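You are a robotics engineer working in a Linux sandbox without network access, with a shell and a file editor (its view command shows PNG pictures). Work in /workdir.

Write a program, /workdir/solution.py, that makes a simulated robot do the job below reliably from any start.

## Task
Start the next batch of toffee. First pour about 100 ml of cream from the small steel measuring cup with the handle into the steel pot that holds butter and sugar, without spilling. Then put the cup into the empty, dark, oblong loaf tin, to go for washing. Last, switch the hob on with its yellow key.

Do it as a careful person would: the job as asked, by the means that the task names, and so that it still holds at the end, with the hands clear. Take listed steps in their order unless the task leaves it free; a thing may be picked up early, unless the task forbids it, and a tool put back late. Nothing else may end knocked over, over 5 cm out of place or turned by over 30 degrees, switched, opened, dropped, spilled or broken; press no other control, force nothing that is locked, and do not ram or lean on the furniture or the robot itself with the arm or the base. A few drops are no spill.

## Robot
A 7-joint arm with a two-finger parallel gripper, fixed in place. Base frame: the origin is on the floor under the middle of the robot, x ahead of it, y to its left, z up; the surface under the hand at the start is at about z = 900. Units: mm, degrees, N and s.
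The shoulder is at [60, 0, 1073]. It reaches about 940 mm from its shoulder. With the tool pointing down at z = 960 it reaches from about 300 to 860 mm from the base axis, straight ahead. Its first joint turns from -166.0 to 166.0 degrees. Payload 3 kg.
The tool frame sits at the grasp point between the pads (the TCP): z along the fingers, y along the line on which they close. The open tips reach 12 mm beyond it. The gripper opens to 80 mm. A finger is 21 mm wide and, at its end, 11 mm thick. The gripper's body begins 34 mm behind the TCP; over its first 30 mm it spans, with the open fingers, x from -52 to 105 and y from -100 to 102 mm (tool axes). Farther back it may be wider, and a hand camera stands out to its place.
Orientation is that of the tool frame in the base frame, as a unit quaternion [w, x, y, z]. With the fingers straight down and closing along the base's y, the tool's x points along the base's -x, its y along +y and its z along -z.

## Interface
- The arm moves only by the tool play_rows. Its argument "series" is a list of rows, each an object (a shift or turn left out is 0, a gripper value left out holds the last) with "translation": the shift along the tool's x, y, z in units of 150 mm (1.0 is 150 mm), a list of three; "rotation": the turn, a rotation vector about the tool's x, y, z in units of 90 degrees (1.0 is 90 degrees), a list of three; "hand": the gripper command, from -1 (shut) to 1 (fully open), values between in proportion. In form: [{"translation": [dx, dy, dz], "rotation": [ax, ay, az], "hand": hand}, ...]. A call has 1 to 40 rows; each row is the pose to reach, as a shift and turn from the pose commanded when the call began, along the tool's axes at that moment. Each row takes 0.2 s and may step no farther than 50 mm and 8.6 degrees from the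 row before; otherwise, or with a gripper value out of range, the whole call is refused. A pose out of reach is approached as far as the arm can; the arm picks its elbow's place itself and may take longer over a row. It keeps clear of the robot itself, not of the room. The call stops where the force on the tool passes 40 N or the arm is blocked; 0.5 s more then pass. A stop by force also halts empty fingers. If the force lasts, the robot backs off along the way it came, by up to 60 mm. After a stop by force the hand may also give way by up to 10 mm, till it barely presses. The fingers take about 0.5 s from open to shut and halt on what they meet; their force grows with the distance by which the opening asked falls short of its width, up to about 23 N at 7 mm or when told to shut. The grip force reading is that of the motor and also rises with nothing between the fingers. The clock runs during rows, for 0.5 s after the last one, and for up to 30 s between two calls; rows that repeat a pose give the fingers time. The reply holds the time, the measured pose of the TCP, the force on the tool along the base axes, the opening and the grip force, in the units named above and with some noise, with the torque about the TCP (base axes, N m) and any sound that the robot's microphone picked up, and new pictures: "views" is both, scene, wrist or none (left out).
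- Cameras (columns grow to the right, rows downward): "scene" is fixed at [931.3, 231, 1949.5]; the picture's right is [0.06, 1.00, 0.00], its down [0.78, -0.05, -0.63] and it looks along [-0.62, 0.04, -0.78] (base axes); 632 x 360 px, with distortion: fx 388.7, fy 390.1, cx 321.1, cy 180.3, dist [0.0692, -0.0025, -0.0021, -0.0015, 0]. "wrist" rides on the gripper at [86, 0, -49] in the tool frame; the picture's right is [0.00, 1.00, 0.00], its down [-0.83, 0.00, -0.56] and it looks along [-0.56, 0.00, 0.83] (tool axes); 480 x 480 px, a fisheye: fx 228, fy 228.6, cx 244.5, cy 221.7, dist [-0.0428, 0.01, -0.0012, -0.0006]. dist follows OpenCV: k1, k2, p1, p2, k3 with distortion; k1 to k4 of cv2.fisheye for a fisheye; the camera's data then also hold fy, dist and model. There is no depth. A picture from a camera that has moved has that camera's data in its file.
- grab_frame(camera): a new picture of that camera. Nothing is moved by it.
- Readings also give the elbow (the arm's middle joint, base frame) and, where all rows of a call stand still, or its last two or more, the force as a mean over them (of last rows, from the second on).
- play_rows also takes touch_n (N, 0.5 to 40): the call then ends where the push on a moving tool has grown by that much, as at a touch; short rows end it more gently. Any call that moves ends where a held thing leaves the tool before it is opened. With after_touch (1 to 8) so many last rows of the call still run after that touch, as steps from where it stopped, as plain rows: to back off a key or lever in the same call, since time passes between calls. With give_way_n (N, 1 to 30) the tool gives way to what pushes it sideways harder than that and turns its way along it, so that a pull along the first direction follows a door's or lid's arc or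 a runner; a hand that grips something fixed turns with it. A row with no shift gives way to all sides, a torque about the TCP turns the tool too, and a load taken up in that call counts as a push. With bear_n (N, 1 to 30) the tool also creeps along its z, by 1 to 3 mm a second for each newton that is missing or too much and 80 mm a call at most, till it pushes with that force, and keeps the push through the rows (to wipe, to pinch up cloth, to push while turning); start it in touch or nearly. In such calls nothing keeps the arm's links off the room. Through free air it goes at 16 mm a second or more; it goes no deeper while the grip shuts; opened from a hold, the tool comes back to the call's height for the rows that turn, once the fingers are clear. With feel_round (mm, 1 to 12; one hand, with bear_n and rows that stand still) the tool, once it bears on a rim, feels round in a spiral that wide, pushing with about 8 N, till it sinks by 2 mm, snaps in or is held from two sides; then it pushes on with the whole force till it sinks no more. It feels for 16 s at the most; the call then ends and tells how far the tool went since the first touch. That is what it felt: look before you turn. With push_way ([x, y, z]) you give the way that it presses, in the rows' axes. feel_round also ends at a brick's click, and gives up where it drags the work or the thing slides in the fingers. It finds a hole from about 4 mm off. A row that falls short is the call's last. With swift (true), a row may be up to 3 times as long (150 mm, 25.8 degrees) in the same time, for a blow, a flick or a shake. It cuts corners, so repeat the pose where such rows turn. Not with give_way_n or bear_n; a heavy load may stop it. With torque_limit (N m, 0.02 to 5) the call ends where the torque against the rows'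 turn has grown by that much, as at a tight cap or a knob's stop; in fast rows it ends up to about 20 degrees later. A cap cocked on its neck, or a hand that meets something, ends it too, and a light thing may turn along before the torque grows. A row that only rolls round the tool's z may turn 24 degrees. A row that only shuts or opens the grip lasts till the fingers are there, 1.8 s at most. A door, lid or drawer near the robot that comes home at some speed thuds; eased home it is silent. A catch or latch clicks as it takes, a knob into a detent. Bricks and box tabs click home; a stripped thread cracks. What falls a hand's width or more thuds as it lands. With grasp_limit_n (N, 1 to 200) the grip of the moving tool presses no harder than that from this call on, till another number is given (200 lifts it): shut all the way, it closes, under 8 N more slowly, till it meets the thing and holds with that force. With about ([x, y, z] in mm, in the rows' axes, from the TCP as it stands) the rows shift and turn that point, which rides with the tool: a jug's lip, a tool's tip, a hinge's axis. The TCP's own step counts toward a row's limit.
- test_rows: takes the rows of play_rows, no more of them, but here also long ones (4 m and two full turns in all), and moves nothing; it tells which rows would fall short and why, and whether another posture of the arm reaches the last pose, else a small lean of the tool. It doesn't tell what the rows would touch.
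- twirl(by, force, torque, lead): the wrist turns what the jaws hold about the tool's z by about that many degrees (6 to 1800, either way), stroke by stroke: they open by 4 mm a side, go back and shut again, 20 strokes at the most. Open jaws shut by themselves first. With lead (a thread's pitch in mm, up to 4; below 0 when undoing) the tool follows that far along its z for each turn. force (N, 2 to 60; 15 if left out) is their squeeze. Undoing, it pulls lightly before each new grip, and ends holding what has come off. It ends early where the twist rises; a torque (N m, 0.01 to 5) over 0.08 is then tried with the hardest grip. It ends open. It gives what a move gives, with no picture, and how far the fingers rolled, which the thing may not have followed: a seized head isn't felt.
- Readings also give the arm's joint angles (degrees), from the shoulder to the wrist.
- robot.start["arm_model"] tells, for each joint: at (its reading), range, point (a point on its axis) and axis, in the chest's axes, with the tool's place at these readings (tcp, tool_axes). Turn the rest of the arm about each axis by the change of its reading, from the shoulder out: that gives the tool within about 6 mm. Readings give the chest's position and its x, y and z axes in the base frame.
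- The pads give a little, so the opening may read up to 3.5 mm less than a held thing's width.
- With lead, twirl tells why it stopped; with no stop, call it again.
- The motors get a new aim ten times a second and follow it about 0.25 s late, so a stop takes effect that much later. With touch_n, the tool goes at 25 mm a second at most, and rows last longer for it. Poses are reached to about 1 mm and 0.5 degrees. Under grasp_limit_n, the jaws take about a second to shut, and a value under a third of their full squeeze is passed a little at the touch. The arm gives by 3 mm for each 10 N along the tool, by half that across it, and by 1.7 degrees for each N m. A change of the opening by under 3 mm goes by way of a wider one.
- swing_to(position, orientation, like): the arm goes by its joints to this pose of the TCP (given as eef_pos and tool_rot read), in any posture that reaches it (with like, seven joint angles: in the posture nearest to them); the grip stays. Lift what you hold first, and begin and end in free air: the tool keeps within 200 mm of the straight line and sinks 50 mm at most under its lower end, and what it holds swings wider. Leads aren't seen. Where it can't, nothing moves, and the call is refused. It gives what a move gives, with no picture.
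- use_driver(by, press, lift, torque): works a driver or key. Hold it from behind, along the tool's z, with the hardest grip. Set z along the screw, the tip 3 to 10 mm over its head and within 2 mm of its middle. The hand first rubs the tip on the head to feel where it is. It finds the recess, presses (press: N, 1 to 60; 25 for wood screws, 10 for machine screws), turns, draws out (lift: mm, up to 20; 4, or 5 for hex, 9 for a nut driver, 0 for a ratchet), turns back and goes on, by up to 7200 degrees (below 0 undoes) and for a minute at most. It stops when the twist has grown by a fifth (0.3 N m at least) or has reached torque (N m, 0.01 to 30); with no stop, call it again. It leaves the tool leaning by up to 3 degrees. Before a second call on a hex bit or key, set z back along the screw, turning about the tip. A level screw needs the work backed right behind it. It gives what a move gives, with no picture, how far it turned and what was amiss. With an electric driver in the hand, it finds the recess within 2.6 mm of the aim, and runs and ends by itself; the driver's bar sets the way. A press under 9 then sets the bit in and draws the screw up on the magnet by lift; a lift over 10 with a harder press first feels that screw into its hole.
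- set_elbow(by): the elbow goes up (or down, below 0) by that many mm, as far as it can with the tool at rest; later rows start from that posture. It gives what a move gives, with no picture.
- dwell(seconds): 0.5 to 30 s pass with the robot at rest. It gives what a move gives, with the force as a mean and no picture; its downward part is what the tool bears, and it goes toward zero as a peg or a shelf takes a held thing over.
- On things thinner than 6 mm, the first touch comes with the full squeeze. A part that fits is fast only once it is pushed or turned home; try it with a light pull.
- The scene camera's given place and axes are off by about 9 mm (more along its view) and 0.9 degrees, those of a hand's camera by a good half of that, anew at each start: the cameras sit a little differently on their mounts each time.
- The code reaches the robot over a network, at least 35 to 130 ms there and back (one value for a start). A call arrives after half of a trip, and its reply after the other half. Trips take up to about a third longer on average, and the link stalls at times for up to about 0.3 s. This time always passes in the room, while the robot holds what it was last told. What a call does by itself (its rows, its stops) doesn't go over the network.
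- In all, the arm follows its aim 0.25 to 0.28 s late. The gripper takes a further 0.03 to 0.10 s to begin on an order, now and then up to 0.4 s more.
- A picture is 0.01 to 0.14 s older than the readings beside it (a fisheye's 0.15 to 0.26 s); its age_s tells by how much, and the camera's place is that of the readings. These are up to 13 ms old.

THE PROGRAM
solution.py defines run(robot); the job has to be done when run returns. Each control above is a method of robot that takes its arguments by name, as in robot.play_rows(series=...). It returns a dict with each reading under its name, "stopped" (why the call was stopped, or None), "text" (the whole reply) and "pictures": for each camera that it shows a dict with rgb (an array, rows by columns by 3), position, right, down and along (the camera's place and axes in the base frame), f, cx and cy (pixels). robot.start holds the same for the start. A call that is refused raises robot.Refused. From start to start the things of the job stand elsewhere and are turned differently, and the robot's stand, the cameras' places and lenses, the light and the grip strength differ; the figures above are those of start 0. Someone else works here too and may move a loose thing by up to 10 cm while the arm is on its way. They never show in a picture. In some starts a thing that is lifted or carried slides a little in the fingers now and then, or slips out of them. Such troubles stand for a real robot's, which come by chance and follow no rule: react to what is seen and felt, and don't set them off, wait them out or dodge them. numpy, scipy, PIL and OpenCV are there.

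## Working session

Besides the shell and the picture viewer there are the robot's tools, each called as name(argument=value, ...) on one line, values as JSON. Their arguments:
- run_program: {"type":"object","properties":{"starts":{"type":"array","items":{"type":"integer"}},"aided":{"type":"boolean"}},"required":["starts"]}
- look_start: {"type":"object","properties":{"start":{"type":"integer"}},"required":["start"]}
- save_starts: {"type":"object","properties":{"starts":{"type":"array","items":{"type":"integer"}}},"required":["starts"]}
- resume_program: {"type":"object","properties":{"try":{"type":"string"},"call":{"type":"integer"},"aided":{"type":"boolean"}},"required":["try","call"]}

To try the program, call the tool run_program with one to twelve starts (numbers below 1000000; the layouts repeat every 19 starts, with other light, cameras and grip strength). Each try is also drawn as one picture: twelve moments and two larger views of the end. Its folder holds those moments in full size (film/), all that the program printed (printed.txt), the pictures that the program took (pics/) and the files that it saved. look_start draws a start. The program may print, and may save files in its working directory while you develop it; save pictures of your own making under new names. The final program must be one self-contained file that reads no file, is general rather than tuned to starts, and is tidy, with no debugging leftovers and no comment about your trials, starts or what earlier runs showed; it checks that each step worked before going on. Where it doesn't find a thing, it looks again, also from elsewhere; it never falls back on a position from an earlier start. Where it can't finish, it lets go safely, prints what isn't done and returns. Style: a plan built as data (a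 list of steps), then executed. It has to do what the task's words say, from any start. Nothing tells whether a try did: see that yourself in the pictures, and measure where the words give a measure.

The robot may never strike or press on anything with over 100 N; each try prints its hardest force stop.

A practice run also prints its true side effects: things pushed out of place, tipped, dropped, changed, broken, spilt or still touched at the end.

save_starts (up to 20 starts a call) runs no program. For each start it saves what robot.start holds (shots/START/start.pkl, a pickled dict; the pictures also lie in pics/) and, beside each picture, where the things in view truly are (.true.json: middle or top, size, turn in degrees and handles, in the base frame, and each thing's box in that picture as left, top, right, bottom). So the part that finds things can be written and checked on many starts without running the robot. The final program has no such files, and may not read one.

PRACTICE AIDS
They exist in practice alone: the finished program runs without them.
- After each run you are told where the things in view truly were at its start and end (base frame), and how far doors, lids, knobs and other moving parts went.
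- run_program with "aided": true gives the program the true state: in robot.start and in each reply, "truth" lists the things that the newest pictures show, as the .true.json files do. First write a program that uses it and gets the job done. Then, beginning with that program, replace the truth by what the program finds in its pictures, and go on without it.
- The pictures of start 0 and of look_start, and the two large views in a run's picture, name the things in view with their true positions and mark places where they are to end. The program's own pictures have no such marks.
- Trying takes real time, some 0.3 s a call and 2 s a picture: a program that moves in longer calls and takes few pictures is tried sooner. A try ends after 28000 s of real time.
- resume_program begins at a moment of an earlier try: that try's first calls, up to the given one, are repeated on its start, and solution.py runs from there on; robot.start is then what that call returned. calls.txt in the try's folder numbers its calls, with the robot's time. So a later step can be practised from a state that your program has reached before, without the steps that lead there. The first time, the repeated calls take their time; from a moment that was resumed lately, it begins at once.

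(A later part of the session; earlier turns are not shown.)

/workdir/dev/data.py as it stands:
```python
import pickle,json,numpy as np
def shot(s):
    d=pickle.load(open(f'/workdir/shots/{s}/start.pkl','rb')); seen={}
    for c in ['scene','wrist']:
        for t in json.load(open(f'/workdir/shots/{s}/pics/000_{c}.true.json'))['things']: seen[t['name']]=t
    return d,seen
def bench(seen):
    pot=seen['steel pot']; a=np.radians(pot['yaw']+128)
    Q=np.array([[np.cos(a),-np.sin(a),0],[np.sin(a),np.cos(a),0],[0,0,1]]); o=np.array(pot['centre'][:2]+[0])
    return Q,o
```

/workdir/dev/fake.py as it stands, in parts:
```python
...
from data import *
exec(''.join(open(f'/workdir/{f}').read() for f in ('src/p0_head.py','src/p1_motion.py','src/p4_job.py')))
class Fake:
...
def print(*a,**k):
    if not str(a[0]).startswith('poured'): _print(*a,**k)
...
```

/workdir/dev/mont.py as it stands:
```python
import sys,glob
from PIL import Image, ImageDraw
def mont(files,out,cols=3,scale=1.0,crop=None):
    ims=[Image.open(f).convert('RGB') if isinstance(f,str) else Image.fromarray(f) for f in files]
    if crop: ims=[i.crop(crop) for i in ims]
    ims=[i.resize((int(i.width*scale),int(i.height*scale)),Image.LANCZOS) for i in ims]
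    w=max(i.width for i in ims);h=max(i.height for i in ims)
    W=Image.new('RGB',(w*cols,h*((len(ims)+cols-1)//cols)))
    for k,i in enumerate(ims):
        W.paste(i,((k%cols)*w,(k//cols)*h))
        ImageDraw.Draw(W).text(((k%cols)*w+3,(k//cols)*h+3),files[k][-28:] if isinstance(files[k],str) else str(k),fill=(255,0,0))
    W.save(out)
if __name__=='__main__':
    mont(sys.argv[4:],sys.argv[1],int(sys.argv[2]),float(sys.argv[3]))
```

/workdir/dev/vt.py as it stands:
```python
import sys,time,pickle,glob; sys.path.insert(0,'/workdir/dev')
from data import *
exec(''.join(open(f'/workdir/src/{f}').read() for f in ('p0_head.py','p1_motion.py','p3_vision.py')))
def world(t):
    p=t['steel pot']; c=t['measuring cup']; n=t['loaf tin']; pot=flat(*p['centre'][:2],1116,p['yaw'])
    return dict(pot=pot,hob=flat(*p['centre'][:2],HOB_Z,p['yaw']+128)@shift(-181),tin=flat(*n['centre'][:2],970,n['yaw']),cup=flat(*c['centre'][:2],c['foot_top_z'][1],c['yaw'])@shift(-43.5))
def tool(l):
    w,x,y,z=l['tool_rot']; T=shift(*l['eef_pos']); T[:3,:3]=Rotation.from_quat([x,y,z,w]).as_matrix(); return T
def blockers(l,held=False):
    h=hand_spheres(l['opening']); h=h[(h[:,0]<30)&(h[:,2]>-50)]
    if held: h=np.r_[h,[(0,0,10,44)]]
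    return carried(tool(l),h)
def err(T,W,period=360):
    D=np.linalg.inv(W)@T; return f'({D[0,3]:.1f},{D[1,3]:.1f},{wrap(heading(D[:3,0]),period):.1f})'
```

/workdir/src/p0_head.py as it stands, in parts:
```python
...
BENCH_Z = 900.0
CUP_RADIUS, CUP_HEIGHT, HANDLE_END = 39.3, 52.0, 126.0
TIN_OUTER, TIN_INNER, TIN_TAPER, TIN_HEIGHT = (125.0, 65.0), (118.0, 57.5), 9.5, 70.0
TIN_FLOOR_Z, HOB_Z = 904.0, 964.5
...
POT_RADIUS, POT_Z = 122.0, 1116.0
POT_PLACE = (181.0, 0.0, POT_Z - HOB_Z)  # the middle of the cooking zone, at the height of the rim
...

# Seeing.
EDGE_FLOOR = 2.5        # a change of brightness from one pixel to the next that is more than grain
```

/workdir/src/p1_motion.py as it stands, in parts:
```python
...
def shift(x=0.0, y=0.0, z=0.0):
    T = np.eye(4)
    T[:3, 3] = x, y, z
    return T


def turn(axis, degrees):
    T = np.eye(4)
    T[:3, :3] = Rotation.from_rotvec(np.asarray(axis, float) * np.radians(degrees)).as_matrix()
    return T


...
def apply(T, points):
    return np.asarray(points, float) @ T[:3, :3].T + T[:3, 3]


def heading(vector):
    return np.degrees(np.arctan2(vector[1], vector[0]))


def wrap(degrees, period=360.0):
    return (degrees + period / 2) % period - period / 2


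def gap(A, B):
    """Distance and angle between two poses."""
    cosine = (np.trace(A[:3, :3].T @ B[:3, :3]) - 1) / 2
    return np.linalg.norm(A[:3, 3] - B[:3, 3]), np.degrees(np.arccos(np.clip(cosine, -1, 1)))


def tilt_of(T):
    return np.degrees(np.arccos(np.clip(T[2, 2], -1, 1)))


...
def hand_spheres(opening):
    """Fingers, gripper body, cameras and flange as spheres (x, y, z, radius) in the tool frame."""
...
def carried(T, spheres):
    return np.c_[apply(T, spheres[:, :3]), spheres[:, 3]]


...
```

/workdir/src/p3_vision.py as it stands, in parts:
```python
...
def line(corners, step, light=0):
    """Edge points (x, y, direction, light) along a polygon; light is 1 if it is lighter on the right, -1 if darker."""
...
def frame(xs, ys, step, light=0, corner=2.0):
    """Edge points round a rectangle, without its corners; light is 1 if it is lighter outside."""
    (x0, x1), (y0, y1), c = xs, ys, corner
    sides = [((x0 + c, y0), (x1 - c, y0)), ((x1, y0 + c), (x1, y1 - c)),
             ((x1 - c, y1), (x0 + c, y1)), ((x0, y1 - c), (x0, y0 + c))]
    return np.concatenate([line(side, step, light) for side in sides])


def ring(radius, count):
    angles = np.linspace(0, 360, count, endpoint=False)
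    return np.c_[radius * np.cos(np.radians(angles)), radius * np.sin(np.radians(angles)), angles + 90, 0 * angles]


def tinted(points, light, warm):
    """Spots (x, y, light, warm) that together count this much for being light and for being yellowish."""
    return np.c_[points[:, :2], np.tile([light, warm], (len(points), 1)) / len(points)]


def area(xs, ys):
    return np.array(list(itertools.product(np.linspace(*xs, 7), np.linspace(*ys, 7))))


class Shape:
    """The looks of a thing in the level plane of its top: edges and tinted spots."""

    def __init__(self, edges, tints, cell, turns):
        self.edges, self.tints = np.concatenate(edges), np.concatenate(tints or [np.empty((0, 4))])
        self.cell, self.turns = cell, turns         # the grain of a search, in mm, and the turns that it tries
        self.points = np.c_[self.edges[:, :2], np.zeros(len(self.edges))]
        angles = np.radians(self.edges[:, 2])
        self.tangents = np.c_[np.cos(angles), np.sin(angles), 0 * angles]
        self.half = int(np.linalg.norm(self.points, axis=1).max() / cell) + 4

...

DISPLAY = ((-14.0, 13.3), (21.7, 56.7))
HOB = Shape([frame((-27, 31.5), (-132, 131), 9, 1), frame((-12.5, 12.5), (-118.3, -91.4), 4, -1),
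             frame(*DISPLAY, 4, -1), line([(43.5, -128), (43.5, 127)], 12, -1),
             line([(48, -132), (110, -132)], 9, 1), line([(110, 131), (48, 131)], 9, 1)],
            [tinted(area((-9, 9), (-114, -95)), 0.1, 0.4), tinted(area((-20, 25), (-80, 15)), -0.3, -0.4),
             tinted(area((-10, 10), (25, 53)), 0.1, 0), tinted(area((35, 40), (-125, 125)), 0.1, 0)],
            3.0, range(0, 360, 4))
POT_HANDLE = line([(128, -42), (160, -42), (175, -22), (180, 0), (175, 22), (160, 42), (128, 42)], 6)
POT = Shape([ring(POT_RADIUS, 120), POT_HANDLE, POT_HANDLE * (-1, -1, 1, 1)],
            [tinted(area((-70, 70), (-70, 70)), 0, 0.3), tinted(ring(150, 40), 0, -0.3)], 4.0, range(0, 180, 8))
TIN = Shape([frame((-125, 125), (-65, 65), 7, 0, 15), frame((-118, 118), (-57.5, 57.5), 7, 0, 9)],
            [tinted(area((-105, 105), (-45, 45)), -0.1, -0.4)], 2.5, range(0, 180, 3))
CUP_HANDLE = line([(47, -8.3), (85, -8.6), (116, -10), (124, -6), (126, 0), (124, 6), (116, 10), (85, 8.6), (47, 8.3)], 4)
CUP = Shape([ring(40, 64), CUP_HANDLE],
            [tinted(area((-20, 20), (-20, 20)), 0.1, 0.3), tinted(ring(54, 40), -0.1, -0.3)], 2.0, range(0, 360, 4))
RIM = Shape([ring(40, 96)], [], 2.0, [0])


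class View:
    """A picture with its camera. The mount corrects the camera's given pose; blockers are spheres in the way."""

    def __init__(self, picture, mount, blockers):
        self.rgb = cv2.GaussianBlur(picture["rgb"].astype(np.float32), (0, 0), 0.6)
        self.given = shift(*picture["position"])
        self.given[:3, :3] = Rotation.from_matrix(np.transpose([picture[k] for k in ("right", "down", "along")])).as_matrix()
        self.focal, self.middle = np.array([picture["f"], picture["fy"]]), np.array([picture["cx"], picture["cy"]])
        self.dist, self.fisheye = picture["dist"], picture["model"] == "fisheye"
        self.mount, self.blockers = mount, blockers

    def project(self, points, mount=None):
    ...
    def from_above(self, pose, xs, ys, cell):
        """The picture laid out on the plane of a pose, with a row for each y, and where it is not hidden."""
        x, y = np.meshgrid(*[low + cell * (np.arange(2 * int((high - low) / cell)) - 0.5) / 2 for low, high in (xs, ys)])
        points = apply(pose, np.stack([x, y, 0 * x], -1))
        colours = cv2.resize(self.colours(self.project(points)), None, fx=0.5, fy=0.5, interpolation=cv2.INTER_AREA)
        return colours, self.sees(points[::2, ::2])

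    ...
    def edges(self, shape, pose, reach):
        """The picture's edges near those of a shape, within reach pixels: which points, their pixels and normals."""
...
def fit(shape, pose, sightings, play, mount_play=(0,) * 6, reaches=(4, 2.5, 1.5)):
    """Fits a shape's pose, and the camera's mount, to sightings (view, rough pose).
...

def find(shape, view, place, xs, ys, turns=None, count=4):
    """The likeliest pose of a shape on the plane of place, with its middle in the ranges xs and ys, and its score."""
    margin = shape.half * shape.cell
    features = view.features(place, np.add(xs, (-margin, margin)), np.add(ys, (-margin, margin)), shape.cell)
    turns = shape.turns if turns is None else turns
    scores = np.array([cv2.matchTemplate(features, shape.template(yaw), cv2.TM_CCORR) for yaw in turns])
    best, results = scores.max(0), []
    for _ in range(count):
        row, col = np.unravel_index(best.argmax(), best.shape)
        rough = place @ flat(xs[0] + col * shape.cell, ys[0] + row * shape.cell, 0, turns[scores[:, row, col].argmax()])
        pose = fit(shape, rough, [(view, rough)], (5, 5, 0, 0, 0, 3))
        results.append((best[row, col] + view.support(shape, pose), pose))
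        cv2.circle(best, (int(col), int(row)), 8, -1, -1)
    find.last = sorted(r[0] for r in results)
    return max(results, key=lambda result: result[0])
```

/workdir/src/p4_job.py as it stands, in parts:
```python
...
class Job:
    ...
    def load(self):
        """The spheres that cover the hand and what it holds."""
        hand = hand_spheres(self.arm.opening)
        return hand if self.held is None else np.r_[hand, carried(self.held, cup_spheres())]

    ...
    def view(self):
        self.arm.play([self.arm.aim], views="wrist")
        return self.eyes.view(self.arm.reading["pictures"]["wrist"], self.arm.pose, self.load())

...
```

```bash
cd /workdir && python3 - <<'E'
s=open('src/p3_vision.py').read()
s=s.replace("self.half = int(np.linalg.norm(self.points, axis=1).max() / cell) + 4","self.half = int(np.hypot(*np.r_[self.edges, self.tints][:, :2].T).max() / cell) + 4")
open('src/p3_vision.py','w').write(s)
E
cd dev; export OMP_NUM_THREADS=1; (python3 t5.py 0 4 6 > /tmp/a.txt 2>&1 & python3 t5.py 11 16 > /tmp/b.txt 2>&1; wait); cat /tmp/a.txt /tmp/b.txt
```

```text
== 0
bowl 0 [1.05 1.07 1.46 2.19] [ 1.3 -0.4] seen 1.00 handle 0.79@0 other 0.16@-12 0.9s
bowl 1 [1.12 1.2  1.49 2.14] [ 1.1 -0.9] seen 1.00 handle 0.89@2 other 0.19@12 1.0s
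bowl 2 [1.02 1.09 1.46 2.17] [ 0.5 -1.4] seen 1.00 handle 0.83@2 other 0.12@12 0.8s
bowl 3 [1.03 1.04 1.12 1.49] [ 1.1 -0.8] seen 0.67 handle 0.83@2 other 0.13@-66 0.7s
bowl 4 [1.01 1.22 1.43 2.16] [ 0.8 -0.6] seen 1.00 handle 0.74@2 other 0.18@12 0.8s
bowl 6 [1.07 1.11 1.37 2.16] [ 0.7 -1.1] seen 1.00 handle 0.77@0 other 0.25@-68 0.8s
bowl 7 [0.75 0.92 0.94 1.91] [ 1.6 -1.4] seen 1.00 handle 0.42@2 other 0.37@98 0.9s
bowl 10 [0.71 0.73 0.89 0.94] [ -88.5 -342.3] seen 0.19 handle 0.02@10 other 0.31@-148 0.8s
bowl 13 [0.96 0.96 1.07 2.07] [ 1.1 -2.4] seen 1.00 handle 0.95@2 other 0.32@-12 0.9s
bowl 14 [0.79 0.86 1.   1.11] [-351.1 -194.1] seen 0.00 handle 0.00@0 other 0.00@12 0.8s
== 4
bowl 0 [1.36 1.36 1.55 2.05] [2.7 1. ] seen 1.00 handle 0.70@0 other 0.09@138 0.6s
bowl 1 [0.99 1.05 1.35 1.77] [3.4 0.7] seen 1.00 handle 0.79@0 other 0.13@-114 0.7s
bowl 2 [0.84 0.87 1.   1.08] [397.6  14.2] seen 0.00 handle 0.17@-2 other 0.05@-12 0.9s
bowl 3 [1.02 1.1  1.19 1.89] [4.  1.7] seen 1.00 handle 0.72@-2 other 0.28@-112 0.8s
bowl 4 [0.97 1.   1.02 1.68] [2.3 1.2] seen 1.00 handle 0.89@0 other 0.39@-110 1.1s
bowl 6 [1.1  1.12 1.35 1.98] [2.3 0.7] seen 1.00 handle 0.32@0 other 0.42@42 1.1s
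bowl 7 [0.81 0.85 0.87 1.5 ] [1.4 0.1] seen 1.00 handle 0.63@0 other 0.31@-54 1.1s
bowl 10 [0.84 0.96 1.04 1.05] [ 6.5 65.9] seen 0.17 handle 0.36@-4 other 0.12@12 1.0s
bowl 13 [0.92 0.95 1.02 1.92] [ 1.9 -4.3] seen 1.00 handle 0.67@2 other 0.27@-26 1.0s
bowl 14 [0.78 0.98 1.08 1.19] [-245.8  -11.9] seen 0.41 handle 0.00@0 other 0.01@122 0.8s
== 6
bowl 0 [0.9  0.93 1.56 1.81] [-0.  -0.1] seen 1.00 handle 0.82@0 other 0.26@58 0.7s
bowl 1 [0.85 1.06 1.5  2.24] [-0.6 -0.1] seen 1.00 handle 0.87@0 other 0.18@12 0.8s
bowl 2 [0.8  0.93 1.01 1.58] [0.6 0.6] seen 0.47 handle 0.88@0 other 0.14@-12 0.5s
bowl 3 [1.18 1.3  1.58 2.18] [-1.9  0.4] seen 1.00 handle 0.82@-2 other 0.38@-12 0.5s
bowl 4 [0.79 1.03 1.18 1.86] [0.4 0.8] seen 1.00 handle 0.63@-2 other 0.25@-140 0.6s
bowl 6 [0.88 1.17 1.18 1.99] [ 1.  -0.2] seen 1.00 handle 0.83@0 other 0.20@-124 0.5s
bowl 7 [0.67 0.86 0.87 1.71] [1.3 0.6] seen 1.00 handle 0.46@-2 other 0.28@-36 0.6s
bowl 10 [0.75 0.76 0.81 1.01] [135.6 -54.1] seen 0.22 handle 0.16@-4 other 0.12@170 0.6s
bowl 13 [1.   1.04 1.11 1.84] [0.  0.7] seen 1.00 handle 0.92@-2 other 0.53@-12 0.7s
bowl 14 [0.76 0.83 0.93 1.02] [334.4 273.4] seen 0.00 handle 0.00@0 other 0.00@12 0.6s
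== 11
bowl 0 [0.96 1.3  1.5  2.03] [-1.  -1.7] seen 1.00 handle 0.90@0 other 0.21@178 0.8s
bowl 1 [1.41 1.47 1.49 2.15] [ 0.9 -3.4] seen 1.00 handle 0.89@2 other 0.14@170 0.7s
bowl 2 [0.9  0.93 1.02 1.86] [-0.8 -2.9] seen 0.81 handle 0.80@2 other 0.23@104 0.8s
bowl 3 [0.62 0.74 0.99 1.1 ] [-32.2  84. ] seen 0.00 handle 0.16@0 other 0.29@104 1.1s
bowl 4 [0.86 0.93 1.21 2.01] [ 0.8 -0.4] seen 1.00 handle 0.91@0 other 0.37@-12 0.6s
bowl 6 [0.88 1.15 1.18 1.89] [1.  0.2] seen 1.00 handle 0.88@0 other 0.12@174 0.7s
bowl 7 [0.97 1.1  1.12 2.02] [-0.3 -0.4] seen 1.00 handle 0.28@4 other 0.34@-50 0.9s
bowl 10 [0.74 0.74 0.95 0.96] [-64.9   4.4] seen 0.44 handle 0.07@8 other 0.11@20 0.9s
bowl 13 [0.98 0.99 1.23 2.07] [2.  2.8] seen 1.00 handle 0.93@-2 other 0.19@-14 1.0s
bowl 14 [0.9  0.92 0.98 1.1 ] [ 304.  -220.7] seen 0.00 handle 0.00@0 other 0.00@12 0.8s
== 16
bowl 0 [1.12 1.36 1.51 2.15] [-1.7 -1.3] seen 1.00 handle 0.91@0 other 0.10@12 0.7s
bowl 1 [1.09 1.14 1.32 2.17] [-1.1 -1.3] seen 1.00 handle 0.87@0 other 0.08@-12 0.8s
bowl 2 [1.06 1.06 1.15 1.97] [-0.7 -0.7] seen 0.83 handle 0.91@0 other 0.13@16 0.6s
bowl 3 [1.06 1.21 1.53 2.14] [-1.8 -1.5] seen 1.00 handle 0.85@0 other 0.24@-30 0.8s
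bowl 4 [0.93 0.95 1.56 1.72] [-0.4  1.3] seen 1.00 handle 0.24@10 other 0.32@30 0.7s
bowl 6 [0.97 1.23 1.3  2.08] [-0.4  0.1] seen 1.00 handle 0.61@0 other 0.27@106 0.9s
bowl 7 [0.75 0.8  0.85 1.97] [-0.3 -0.5] seen 1.00 handle 0.44@0 other 0.30@44 0.9s
bowl 10 [0.78 0.94 1.09 1.18] [-74.5  -9.1] seen 0.12 handle 0.32@0 other 0.18@-94 0.9s
bowl 13 [1.01 1.07 1.29 2.07] [1.1 5.3] seen 1.00 handle 0.83@-4 other 0.46@-12 0.7s
bowl 14 [0.76 0.88 1.02 1.24] [ 208.2 -245.2] seen 0.00 handle 0.07@-8 other 0.20@-30 0.6s
```

```bash
cd /workdir && python3 - <<'E'
s=open('src/p3_vision.py').read()
s=s.replace('''    def __init__(self, edges, tints, cell, turns):
''','''    def __init__(self, edges, tints=(), cell=2.0, turns=(0,), heights=0.0):
''')
s=s.replace("self.points = np.c_[self.edges[:, :2], np.zeros(len(self.edges))]","self.points = np.c_[self.edges[:, :2], np.zeros(len(self.edges)) + heights]")
s=s.replace("np.concatenate(tints or [np.empty((0, 4))])","np.concatenate([np.empty((0, 4)), *tints])")
open('src/p3_vision.py','w').write(s)
E
cd dev; cat >> vt.py <<'E'
def pics(run):
    L=pickle.load(open(f'/workdir/runs/{run}/log.pkl','rb'))
    return [l for l in L if l.get('pictures') and 'wrist' in l['pictures']]
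def true_held(l):
    """cup pose in tool frame from the truth"""
    c=l['truth']['measuring cup']; P=np.linalg.inv(tool(l)); a=apply(P,c['centre']); h=apply(P,c['handles'][0])
    base=shift(z=-16)@turn(Y,180); d=np.linalg.inv(base)[:3,:3]@(h-(0,0,-16)); base=base@turn(Z,heading(d))
    def M(x): return shift(x[0],0,x[1])@turn(Y,x[2])@base@turn(Z,x[3])
    def f(x):
        T=M(x); return np.r_[apply(T,(43.5,0,-26))-a,apply(T,(92,0,-2))-h,(tilt_of(tool(l)@T)-c['tilt'])*0.3]
    r=least_squares(f,np.zeros(4)+.01); return M(r.x)
def draw(view,sets,scale=1):
    im=cv2.resize(view.rgb,None,fx=scale,fy=scale).clip(0,255).astype(np.uint8).copy()
    for pts,col in sets:
        for p in view.project(pts): cv2.circle(im,tuple(np.rint((p+.5)*scale-.5).astype(int).tolist()),1,col,-1)
    return im
E
cat > t6.py <<'E'
from vt import *
from mont import mont
ims=[]
for s in (0,4,11,16):
    P=pics(f'012_start{s}')
    mount=np.zeros(6); W=world(P[3]['truth'])
    V=[View(l['pictures']['wrist'],mount,blockers(l)) for l in P]
    hob=W['hob']
    S=[(v,find(HOB,v,hob,(-45,45),(-45,45),range(-6,7,2),1)) for v in V[1:4]]
    hob=fit(HOB,hob,[(v,r[1]) for v,r in S],(30,30,0,0,0,5),(6,6,6,.6,.6,.6))
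    for k in (8,9,12):
        H=true_held(P[k]); T=tool(P[k])@H; r=ring(40,48); b=ring(39,48)
        print(s,k,H[:3,3].round(1),P[k]['opening'])
        ims.append(draw(V[k],[(apply(T,np.c_[r[:,:2],0*r[:,0]]),(255,0,0)),(apply(T,np.c_[b[:,:2],0*b[:,0]-52]),(0,255,0))],1.25)[200:560,60:540])
mont(ims,'/tmp/m.png',3,1.0)
E
python3 t6.py
```

```text
0 8 [  4.2   0.  -15.6] 77.8
0 9 [  3.2   0.  -16.8] 77.8
0 12 [  3.5   0.  -15.9] 77.7
4 8 [ -0.4   0.  -15.9] 77.9
4 9 [ -0.7   0.  -15.9] 77.9
4 12 [ -0.6   0.  -16. ] 77.3
11 8 [ -4.9   0.  -14.4] 77.3
11 9 [ -4.4   0.  -15.9] 77.2
11 12 [ -5.1   0.  -17.5] 77.1
16 8 [ -0.2   0.  -15.7] 77.4
16 9 [ -1.   0. -16.] 77.4
16 12 [ -0.6   0.  -15.2] 77.3
```

View /tmp/m.png

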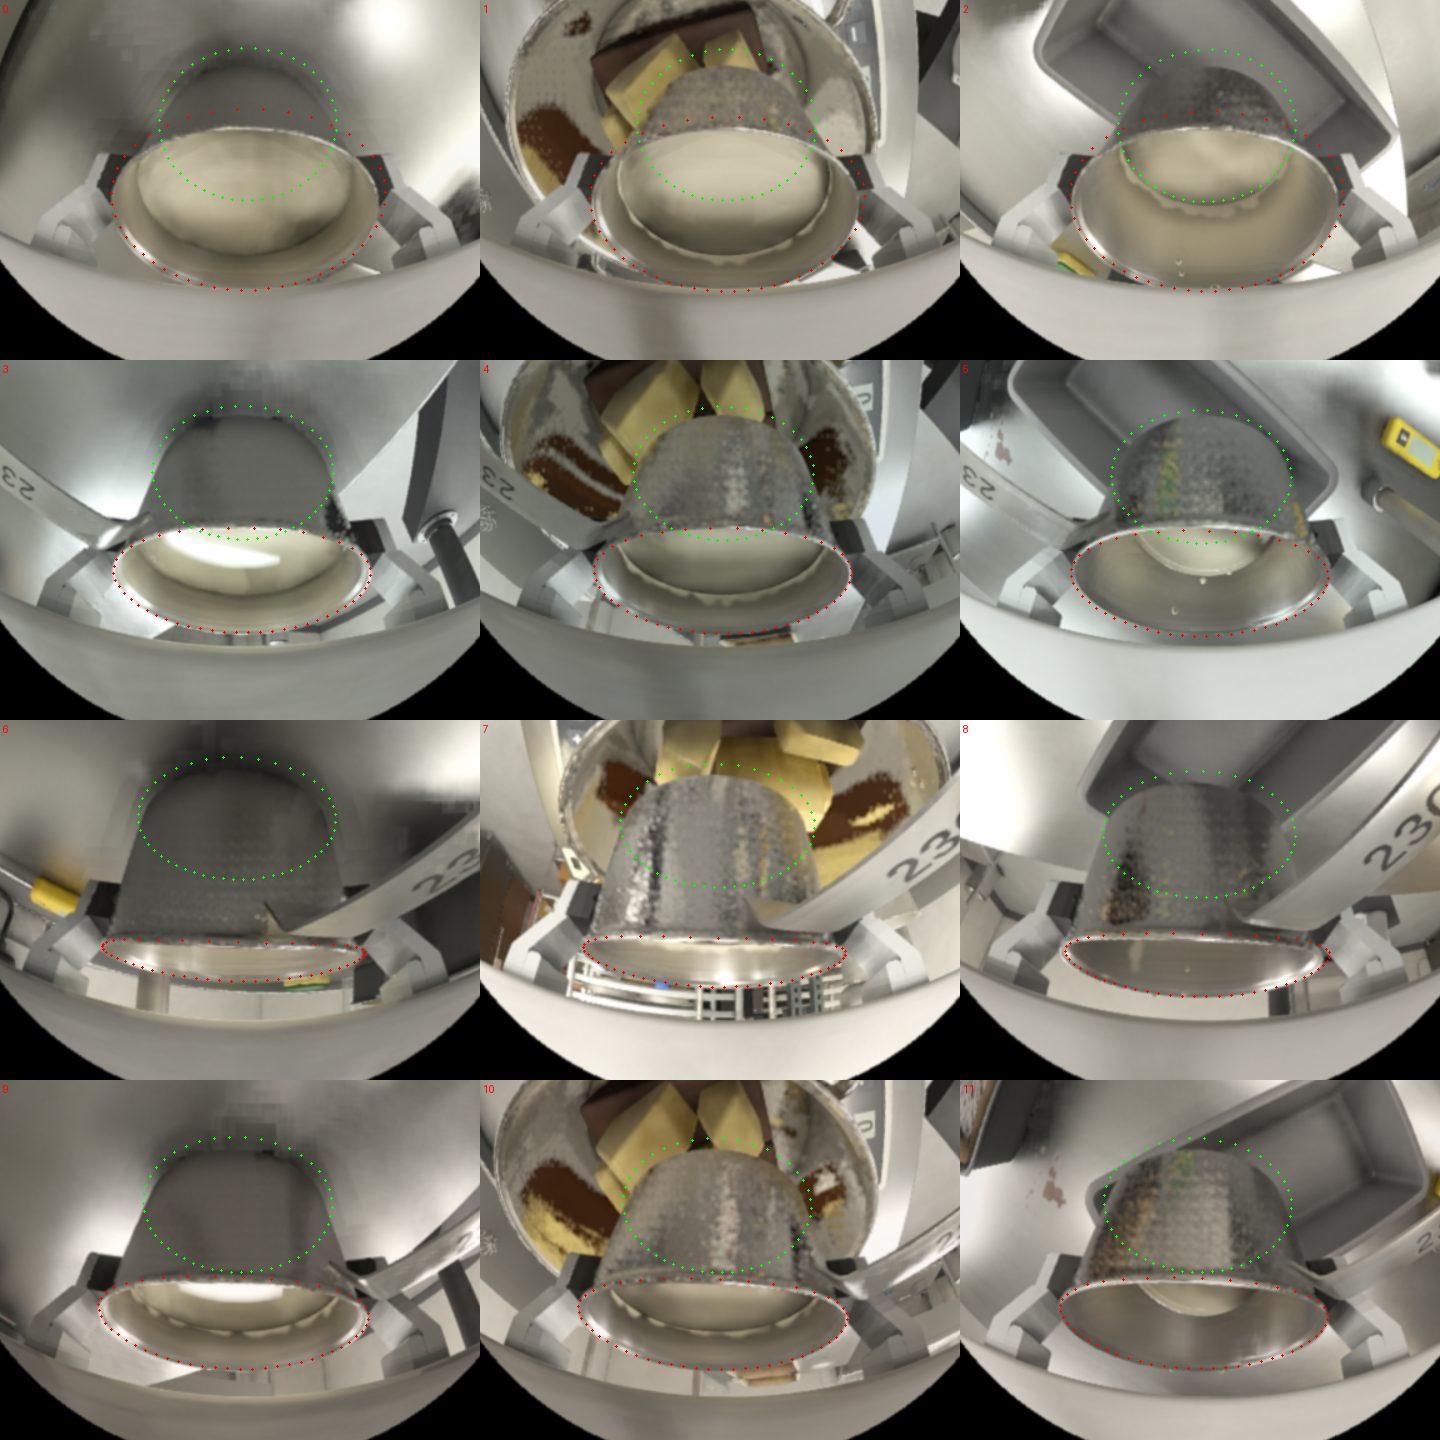

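```bash
cd /workdir && python3 - <<'E'
s=open('src/p3_vision.py').read()
a=s.index('DISPLAY = '); b=s.index('class View:')
s=s[:a]+'''DISPLAY = ((-14.0, 13.3), (21.7, 56.7))
HOB = Shape([frame((-27, 31.5), (-132, 131), 9, 1), frame((-12.5, 12.5), (-118.3, -91.4), 4, -1),
             frame(*DISPLAY, 4, -1), line([(43.5, -128), (43.5, 127)], 12, -1),
             line([(48, -132), (110, -132)], 9, 1), line([(110, 131), (48, 131)], 9, 1)],
            [tinted(area((-9, 9), (-114, -95)), 0.1, 0.4), tinted(area((-20, 25), (-80, 15)), -0.3, -0.4),
             tinted(area((-10, 10), (25, 53)), 0.1, 0), tinted(area((35, 40), (-125, 125)), 0.1, 0)],
            cell=3.0, turns=range(-88, 89, 4), enough=2.1)
POT_HANDLE = line([(128, -42), (160, -42), (175, -22), (180, 0), (175, 22), (160, 42), (128, 42)], 6)
POT = Shape([ring(POT_RADIUS, 120), POT_HANDLE, POT_HANDLE * (-1, -1, 1, 1)],
            [tinted(area((-70, 70), (-70, 70)), 0, 0.3), tinted(ring(150, 40), 0, -0.3)],
            cell=4.0, turns=range(0, 180, 4), enough=1.05)
TIN = Shape([frame((-125, 125), (-65, 65), 7, 0, 15), frame((-118, 118), (-57.5, 57.5), 7, 0, 9)],
            [tinted(area((-105, 105), (-45, 45)), -0.1, -0.4)], cell=2.5, turns=range(0, 180, 3), enough=1.25)
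BOWL = Shape([ring(40, 64)], [tinted(area((-20, 20), (-20, 20)), 0.1, 0.3), tinted(ring(54, 40), -0.1, -0.3)],
             enough=1.4)
HANDLE_SIDE = line([(47, 8.3), (85, 8.6), (116, 10), (124, 6), (HANDLE_END, 0)], 4)
BEYOND_HANDLE = line([(138, 9), (170, 9)], 4)
HELD_CUP = Shape([ring(40, 96), ring(37, 72)[np.r_[:12, -11:0]]], heights=np.repeat([0, -51], [96, 23]))


'''+s[b:]
s=s.replace('''turns=(0,), heights=0.0):
''','''turns=(0,), enough=0.0, heights=0.0):
''')
s=s.replace('''        self.cell, self.turns = cell, turns         # the grain of a search, in mm, and the turns that it tries
''','''        self.cell, self.turns = cell, turns         # the grain of a search, in mm, and the turns that it tries
        self.enough = enough                        # the score from which a search has found the thing
''')
s=s.replace("def find(shape, view, place, xs, ys, turns=None, count=4):\n    \"\"\"The likeliest pose of a shape on the plane of place, with its middle in the ranges xs and ys, and its score.\"\"\"","def search(shape, view, place, xs, ys, turns=None, count=4):\n    \"\"\"The best score and pose of a shape on the plane of place, with its middle in the ranges xs and ys.\"\"\"")
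s=s.replace("find.last","search.last")
s+='''

def find(shape, view, place, xs, ys, turns=None):
    """The pose of a shape, or None if the picture does not show it well enough."""
    score, pose = search(shape, view, place, xs, ys, turns)
    return pose if score >= shape.enough else None


def handle_votes(view, bowl, headings):
    """For each heading from a bowl, how clearly the picture shows a bar of the handle's width and length."""
    cell, reach = 1.5, 180
    features = view.features(bowl, (-reach, reach), (-reach, reach), cell)

    def agreement(edges):
        spots = (edges[:, 0] + 1j * edges[:, 1]) * np.exp(1j * np.radians(headings[:, None]))
        cells = ((np.dstack([spots.real, spots.imag]) + reach) / cell).astype(np.float32)
        runs = cv2.remap(features, cells, None, cv2.INTER_LINEAR)
        double = np.radians(2 * (edges[:, 2] + headings[:, None] + 90))
        return (runs[..., 0] * np.cos(double) + runs[..., 1] * np.sin(double)).mean(1)

    sides, beyond = ([agreement(edges * (1, side, side, 1)) for side in (1, -1)] for edges in (HANDLE_SIDE, BEYOND_HANDLE))
    score = np.mean(sides, 0) + np.min(sides, 0) - np.clip(np.mean(beyond, 0), 0, None)
    return np.clip(score / 2 - 0.2, 0, None)


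class Eyes:
    """Finds the things in the pictures, and learns how the hand camera sits on its mount."""

    def __init__(self, robot):
        self.robot = robot
        self.mount = np.zeros(6)

    def view(self, picture, tool, opening, held):
        hand = hand_spheres(opening)
        blockers = hand[(hand[:, 0] < 30) & (hand[:, 2] > -50)]
        if held is not None:
            bowl = [(x, y, z, 21) for x, y in ring(23, 10)[:, :2] for z in (-12, -26, -40)]
            blockers = np.r_[blockers, carried(held, np.array(bowl + [(x, 0, -2, 10) for x in range(48, 121, 8)]))]
        return View(picture, self.mount, carried(tool, blockers))

    def scene(self):
        return View(self.robot.grab_frame(camera="scene")["pictures"]["scene"], np.zeros(6), [])

    def hob(self, view):
        return find(HOB, view, shift(z=HOB_Z), (100, 900), (-700, 700))

    def calibrate(self, views, hob):
        """The hob's pose that suits all the views, with the camera's mount corrected to match."""
        sightings = [(view, find(HOB, view, hob, (-60, 60), (-60, 60), range(-8, 9, 2))) for view in views]
        if any(pose is None for _, pose in sightings):
            return None
        return fit(HOB, hob, sightings, (30, 30, 0, 0, 0, 5), (6, 6, 6, 0.6, 0.6, 0.6))

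    def pot(self, view, hob):
        return find(POT, view, hob @ shift(*POT_PLACE), (-110, 110), (-110, 110))

    def tin(self, view, hob):
        return find(TIN, view, hob @ shift(z=BENCH_Z + TIN_HEIGHT - HOB_Z), *BENCH_AREA)

    def bowl(self, view, hob):
        return find(BOWL, view, hob @ shift(z=BENCH_Z + CUP_HEIGHT - HOB_Z), *BENCH_AREA)

    def cup(self, views, bowl):
        """The bowl's pose turned to its handle, if the views that show the bowl there leave no doubt."""
        headings = np.arange(0.0, 360.0, 2.0)
        votes = np.zeros(len(headings))
        for view in views:
            seen = find(BOWL, view, bowl, (-16, 16), (-16, 16))
            if seen is not None and gap(seen, bowl)[0] < 8:
                votes += handle_votes(view, bowl @ shift(*apply(np.linalg.inv(bowl), seen[:3, 3])), headings)
        best = headings[votes.argmax()]
        return bowl @ turn(Z, best) if votes.max() > votes[abs(wrap(headings - best)) > 20].max() + 0.35 else None

    def again(self, shape, view, pose, leeway):
        """A thing's pose, refined, if the best match round its last place is still within leeway of it."""
        turns = range(-30, 31, 3) if len(shape.turns) > 1 else None
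        score, seen = search(shape, view, pose, (-105, 105), (-105, 105), turns)
        return seen if score > 0.6 * shape.enough and max(gap(seen, pose)) < leeway else None

    def cup_in_tin(self, view, tin):
        return find(BOWL, view, tin @ shift(z=TIN_FLOOR_Z + CUP_HEIGHT - tin[2, 3]), (-90, 90), (-30, 30)) is not None

    def held_cup(self, view, tool, held):
        """The cup's pose in the tool frame, which changes as it slides down the pads and tips between them."""
        facing = turn(Z, heading(held[0, :3]))
        fits = []
        for sink, pitch in itertools.product((0, 5, 10, 15), (0, -10, 10)):
            rough = tool @ shift(z=sink) @ turn(Y, pitch) @ held @ facing
            pose = fit(HELD_CUP, rough, [(view, rough)], (5, 1, 5, 0, 6, 0), reaches=(14, 7, 3, 1.5))
            fits.append((view.support(HELD_CUP, pose), pose))
        support, pose = max(fits, key=lambda result: result[0])
        self.last = support
        return np.linalg.inv(tool) @ pose @ facing.T if support > 0.5 else held

    def display_changed(self, before, after, hob):
        """Whether the figure on the hob's display differs between two views."""
        (x0, x1), (y0, y1) = DISPLAY
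        old, new = (view.from_above(hob, (x0 + margin, x1 - margin), (y0 + margin, y1 - margin), 0.5)[0].mean(2)
                    for view, margin in ((before, 3), (after, 1)))
        self.last = cv2.matchTemplate(new, old, cv2.TM_CCOEFF_NORMED).max()
        return self.last < 0.88
'''
open('src/p3_vision.py','w').write(s)
h=open('src/p0_head.py').read()
h=h.replace("# Seeing.\n","# Seeing.\nBENCH_AREA = ((-140, 400), (150, 880))     # where the cup and the tin are looked for, in the hob's frame\n")
open('src/p0_head.py','w').write(h)
E
cd dev; cat > t7.py <<'E'
from vt import *
rng=np.random.default_rng(0)
for s in map(int,sys.argv[1:]):
    P=pics(f'012_start{s}'); W=world(P[3]['truth']); E=Eyes(None)
    V=[E.view(l['pictures']['wrist'],tool(l),l['opening'],true_held(l) if 8<=k<=12 else None) for k,l in enumerate(P)]
    hob=E.hob(V[0]); hob=E.calibrate(V[1:4],hob); print('==',s,err(hob,W['hob']),E.mount.round(2))
    pot=E.pot(V[1],hob); print('pot',err(pot,W['pot'],180),search.last[-1])
    T=E.again(POT,V[9],W['pot'],15); print('pot again',T is not None and err(T,W['pot'],180),np.round(search.last,2))
    for d in (30,60,90):
        T=E.again(POT,V[9],W['pot']@turn(Z,rng.uniform(0,360))@shift(d),15); print('   moved',T is not None,end='')
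    b=E.bowl(V[6],hob); c=E.cup(V[:7],b); print('\ncup',err(c,W['cup'])); T=E.again(BOWL,V[7],c,8); print('again',err(T,W['cup']),np.round(search.last,2))
    t=E.tin(V[4],hob); T=E.again(TIN,V[12],t,8); print('tin',err(t,W['tin'],180),err(T,W['tin'],180),np.round(search.last,2))
    print('in tin',E.cup_in_tin(V[13],t),search.last[-1],E.cup_in_tin(V[4],t),search.last[-1])
    print('lcd',E.display_changed(V[14],V[15],hob),E.last,E.display_changed(V[14],V[3],hob),E.last,E.display_changed(V[2],V[3],hob),E.last)
    for k in (8,9,11,12):
        H=true_held(P[k]); out=[]
        for off in ((0,0,0),(2,-8,7),(-3,-14,-9)):
            t0=time.time(); G=E.held_cup(V[k],tool(P[k]),shift(off[0],0,off[1])@turn(Y,off[2])@H); D=G@np.linalg.inv(H)
            out.append(f'{E.last:.2f} {(G[:3,3]-H[:3,3]).round(1)} {Rotation.from_matrix(D[:3,:3]).as_rotvec(degrees=True)[1]:.1f}')
        print('held',k,' | '.join(out),f'{time.time()-t0:.1f}s')
E
export OMP_NUM_THREADS=1; (python3 t7.py 0 4 6 > /tmp/a.txt 2>&1 & python3 t7.py 11 16 > /tmp/b.txt 2>&1; wait); cat /tmp/a.txt /tmp/b.txt
```

```text
== 0 (0.5,-0.1,-0.0) [-0.26  6.09  2.36  0.37  0.15 -0.12]
pot (1.9,1.7,-3.6) 1.4908572235246644
pot again (-0.3,-0.5,-6.1) [0.49 0.61 0.67 1.06]
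   moved False   moved False   moved False
cup (0.8,-1.1,1.0)
again (1.6,-1.3,-0.1) [0.65 0.67 0.91 1.93]
tin (-0.0,0.2,-0.2) (-0.9,1.4,-0.4) [0.83 0.96 1.09 1.48]
in tin True 2.2940194606781006 False 0.7654188275337219
lcd True 0.774117 False 0.98039097 False 0.98395556
held 8 0.25 [0. 0. 0.] 0.0 | 0.27 [ 0.1  0.  -8.4] 7.0 | 0.21 [ -0.6   0.  -13.2] -9.0 2.2s
held 9 0.25 [0. 0. 0.] 0.0 | 0.54 [-3.5 -0.4 -7.2] 21.5 | 0.19 [ -0.4   0.  -13.3] -9.0 2.5s
held 11 0.23 [0. 0. 0.] 0.0 | 0.49 [ 0.1  0.  -8.2] 7.0 | 0.34 [ -0.6   0.  -13.4] -9.0 2.5s
held 12 0.19 [0. 0. 0.] 0.0 | 0.23 [ 0.   0.  -8.3] 7.0 | 0.23 [ -0.6   0.  -13.3] -9.0 2.0s
== 4 (1.2,0.6,-0.2) [ 1.54  2.26 -1.11  0.07  0.21 -0.09]
pot (-0.0,1.4,-4.1) 1.504906254706623
pot again (-4.9,0.6,-0.5) [0.48 0.53 0.61 0.89]
   moved False   moved False   moved False
cup (2.3,0.7,-0.2)
again (1.4,0.1,-7.7) [0.81 0.87 0.89 1.46]
tin (-0.0,-0.7,-0.2) (-2.0,-1.0,-0.4) [0.94 0.94 1.08 1.48]
in tin True 2.1230361461639404 False 0.8562727272510529
lcd True 0.7906971 False 0.9887757 False 0.98219824
held 8 0.21 [0. 0. 0.] -0.0 | 0.53 [ 1.5  0.2 -7.9] 6.1 | 0.44 [ -0.5   0.  -13.9] -9.0 2.3s
held 9 0.13 [0. 0. 0.] 0.0 | 0.48 [ 0.1  0.  -7.8] 7.0 | 0.29 [ -0.5   0.  -13.9] -9.0 2.1s
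held 11 0.15 [0. 0. 0.] -0.0 | 0.43 [ 0.2  0.  -7.8] 7.0 | 0.37 [ -0.7   0.  -13.9] -9.0 2.0s
held 12 0.17 [0. 0. 0.] -0.0 | 0.35 [ 0.1  0.  -7.8] 7.0 | 0.25 [ -0.5   0.  -13.9] -9.0 2.1s
== 6 (-0.7,0.5,-0.0) [ 2.25 -4.8   9.06 -0.08  0.23  0.02]
pot (2.8,-5.5,-0.5) 1.4700918291744434
pot again (-2.0,3.0,0.3) [0.55 0.62 0.69 0.97]
   moved False   moved False   moved False
cup (1.0,-0.2,-0.0)
again (1.3,0.5,-2.5) [0.65 0.89 0.95 1.77]
tin (-0.9,-0.4,0.4) (0.5,0.3,0.5) [0.7  0.86 0.87 1.33]
in tin True 2.3270260095596313 False 0.75661301612854
lcd True 0.83247155 False 0.9771239 False 0.9820841
held 8 0.23 [0. 0. 0.] 0.0 | 0.27 [ 0.1  0.  -8.2] 7.0 | 0.21 [ -0.6   0.  -13.4] -9.0 1.4s
held 9 0.34 [0. 0. 0.] -0.0 | 0.57 [-4.3  1.8 -7.7] 19.8 | 0.40 [ -0.7   0.  -13.3] -9.0 1.8s
held 11 0.21 [0. 0. 0.] -0.0 | 0.42 [ 0.2  0.  -8.2] 7.0 | 0.44 [ -0.7   0.  -13.4] -9.0 1.5s
held 12 0.17 [0. 0. 0.] 0.0 | 0.53 [  0.4   0.5 -13.1] 7.5 | 0.53 [  0.3   0.5 -13. ] 7.3 2.1s
== 11 (-0.0,0.6,0.3) [ 3.08  2.53  3.57  0.12  0.21 -0.2 ]
pot (1.6,-4.6,-1.5) 1.360629852835115
pot again (-1.1,-0.8,-5.8) [0.32 0.42 0.54 0.82]
   moved False   moved False   moved False
cup (1.0,0.2,0.4)
again (-0.3,-0.4,0.5) [0.69 1.   1.   2.04]
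tin (0.1,0.3,-0.3) (0.9,-0.5,-0.1) [1.07 1.26 1.38 1.51]
in tin True 2.3000590801239014 False 0.7638819515705109
lcd True 0.79666674 False 0.983322 False 0.98904634
held 8 0.32 [0. 0. 0.] -0.0 | 0.44 [ 0.3  0.  -7.3] 7.0 | 0.38 [ -0.7   0.  -14.6] -9.0 2.3s
held 9 0.21 [0. 0. 0.] 0.0 | 0.58 [ 4.6 -0.3 -8.3] 7.4 | 0.71 [ -5.5  -0.  -12.1] 1.8 2.5s
held 11 0.21 [0. 0. 0.] -0.0 | 0.25 [-0.1  0.  -7.3] 7.0 | 0.25 [ -0.2   0.  -14.5] -9.0 2.1s
held 12 0.17 [0. 0. 0.] 0.0 | 0.29 [-0.1  0.  -7.3] 7.0 | 0.31 [ -0.2   0.  -14.6] -9.0 2.1s
== 16 (-0.1,1.8,0.1) [ 4.03 -1.98  4.92  0.22 -0.05 -0.46]
pot (-0.7,-0.2,27.3) 1.4067389902315641
pot again (-0.7,1.1,1.1) [0.63 0.65 0.68 1.03]
   moved False   moved False   moved False
cup (-0.4,0.1,0.1)
again (-0.3,-0.5,-3.6) [0.77 0.81 0.9  1.95]
tin (-1.2,0.8,0.2) (-0.8,-0.5,0.1) [0.46 0.64 0.89 1.38]
in tin True 2.1847007274627686 False 0.7648887634277344
lcd True 0.79480445 False 0.9870748 False 0.98114187
held 8 0.17 [0. 0. 0.] -0.0 | 0.21 [ 0.1  0.  -7.9] 7.0 | 0.17 [ -0.5   0.  -13.8] -9.0 2.1s
held 9 0.21 [0. 0. 0.] -0.0 | 0.38 [ 0.1  0.  -7.8] 7.0 | 0.36 [ -0.5   0.  -14. ] -9.0 2.2s
held 11 0.11 [0. 0. 0.] 0.0 | 0.39 [ 0.   0.  -7.8] 7.0 | 0.32 [ -0.5   0.  -13.9] -9.0 2.2s
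held 12 0.04 [0. 0. 0.] 0.0 | 0.21 [ 0.1  0.  -7.8] 7.0 | 0.21 [ -0.6   0.  -13.9] -9.0 1.4s
```

```bash
cd /workdir/dev && cat > t8.py <<'E'
from vt import *
from mont import mont
ims=[]; acc=0
for s in (0,4,6,11,16):
    P=pics(f'012_start{s}'); W=world(P[3]['truth']); E=Eyes(None)
    V=[E.view(l['pictures']['wrist'],tool(l),l['opening'],true_held(l) if 8<=k<=12 else None) for k,l in enumerate(P)]
    hob=E.calibrate(V[1:4],W['hob'])
    for k in (0,1,9):
        c,seen=V[k].from_above(W['pot']@shift(z=-7),(-200,200),(-120,120),0.8); c[~seen]*=.5; c=c.clip(0,255).astype(np.uint8).copy()
        for p in np.r_[POT_HANDLE[:,:2],-POT_HANDLE[:,:2]]: cv2.circle(c,(int((p[0]+200)/.8),int((p[1]+120)/.8)),1,(255,0,0),-1)
        ims.append(c)
mont(ims,'/tmp/m.png',3,1.0)
E
python3 t8.py
```

```text
(no output)
```

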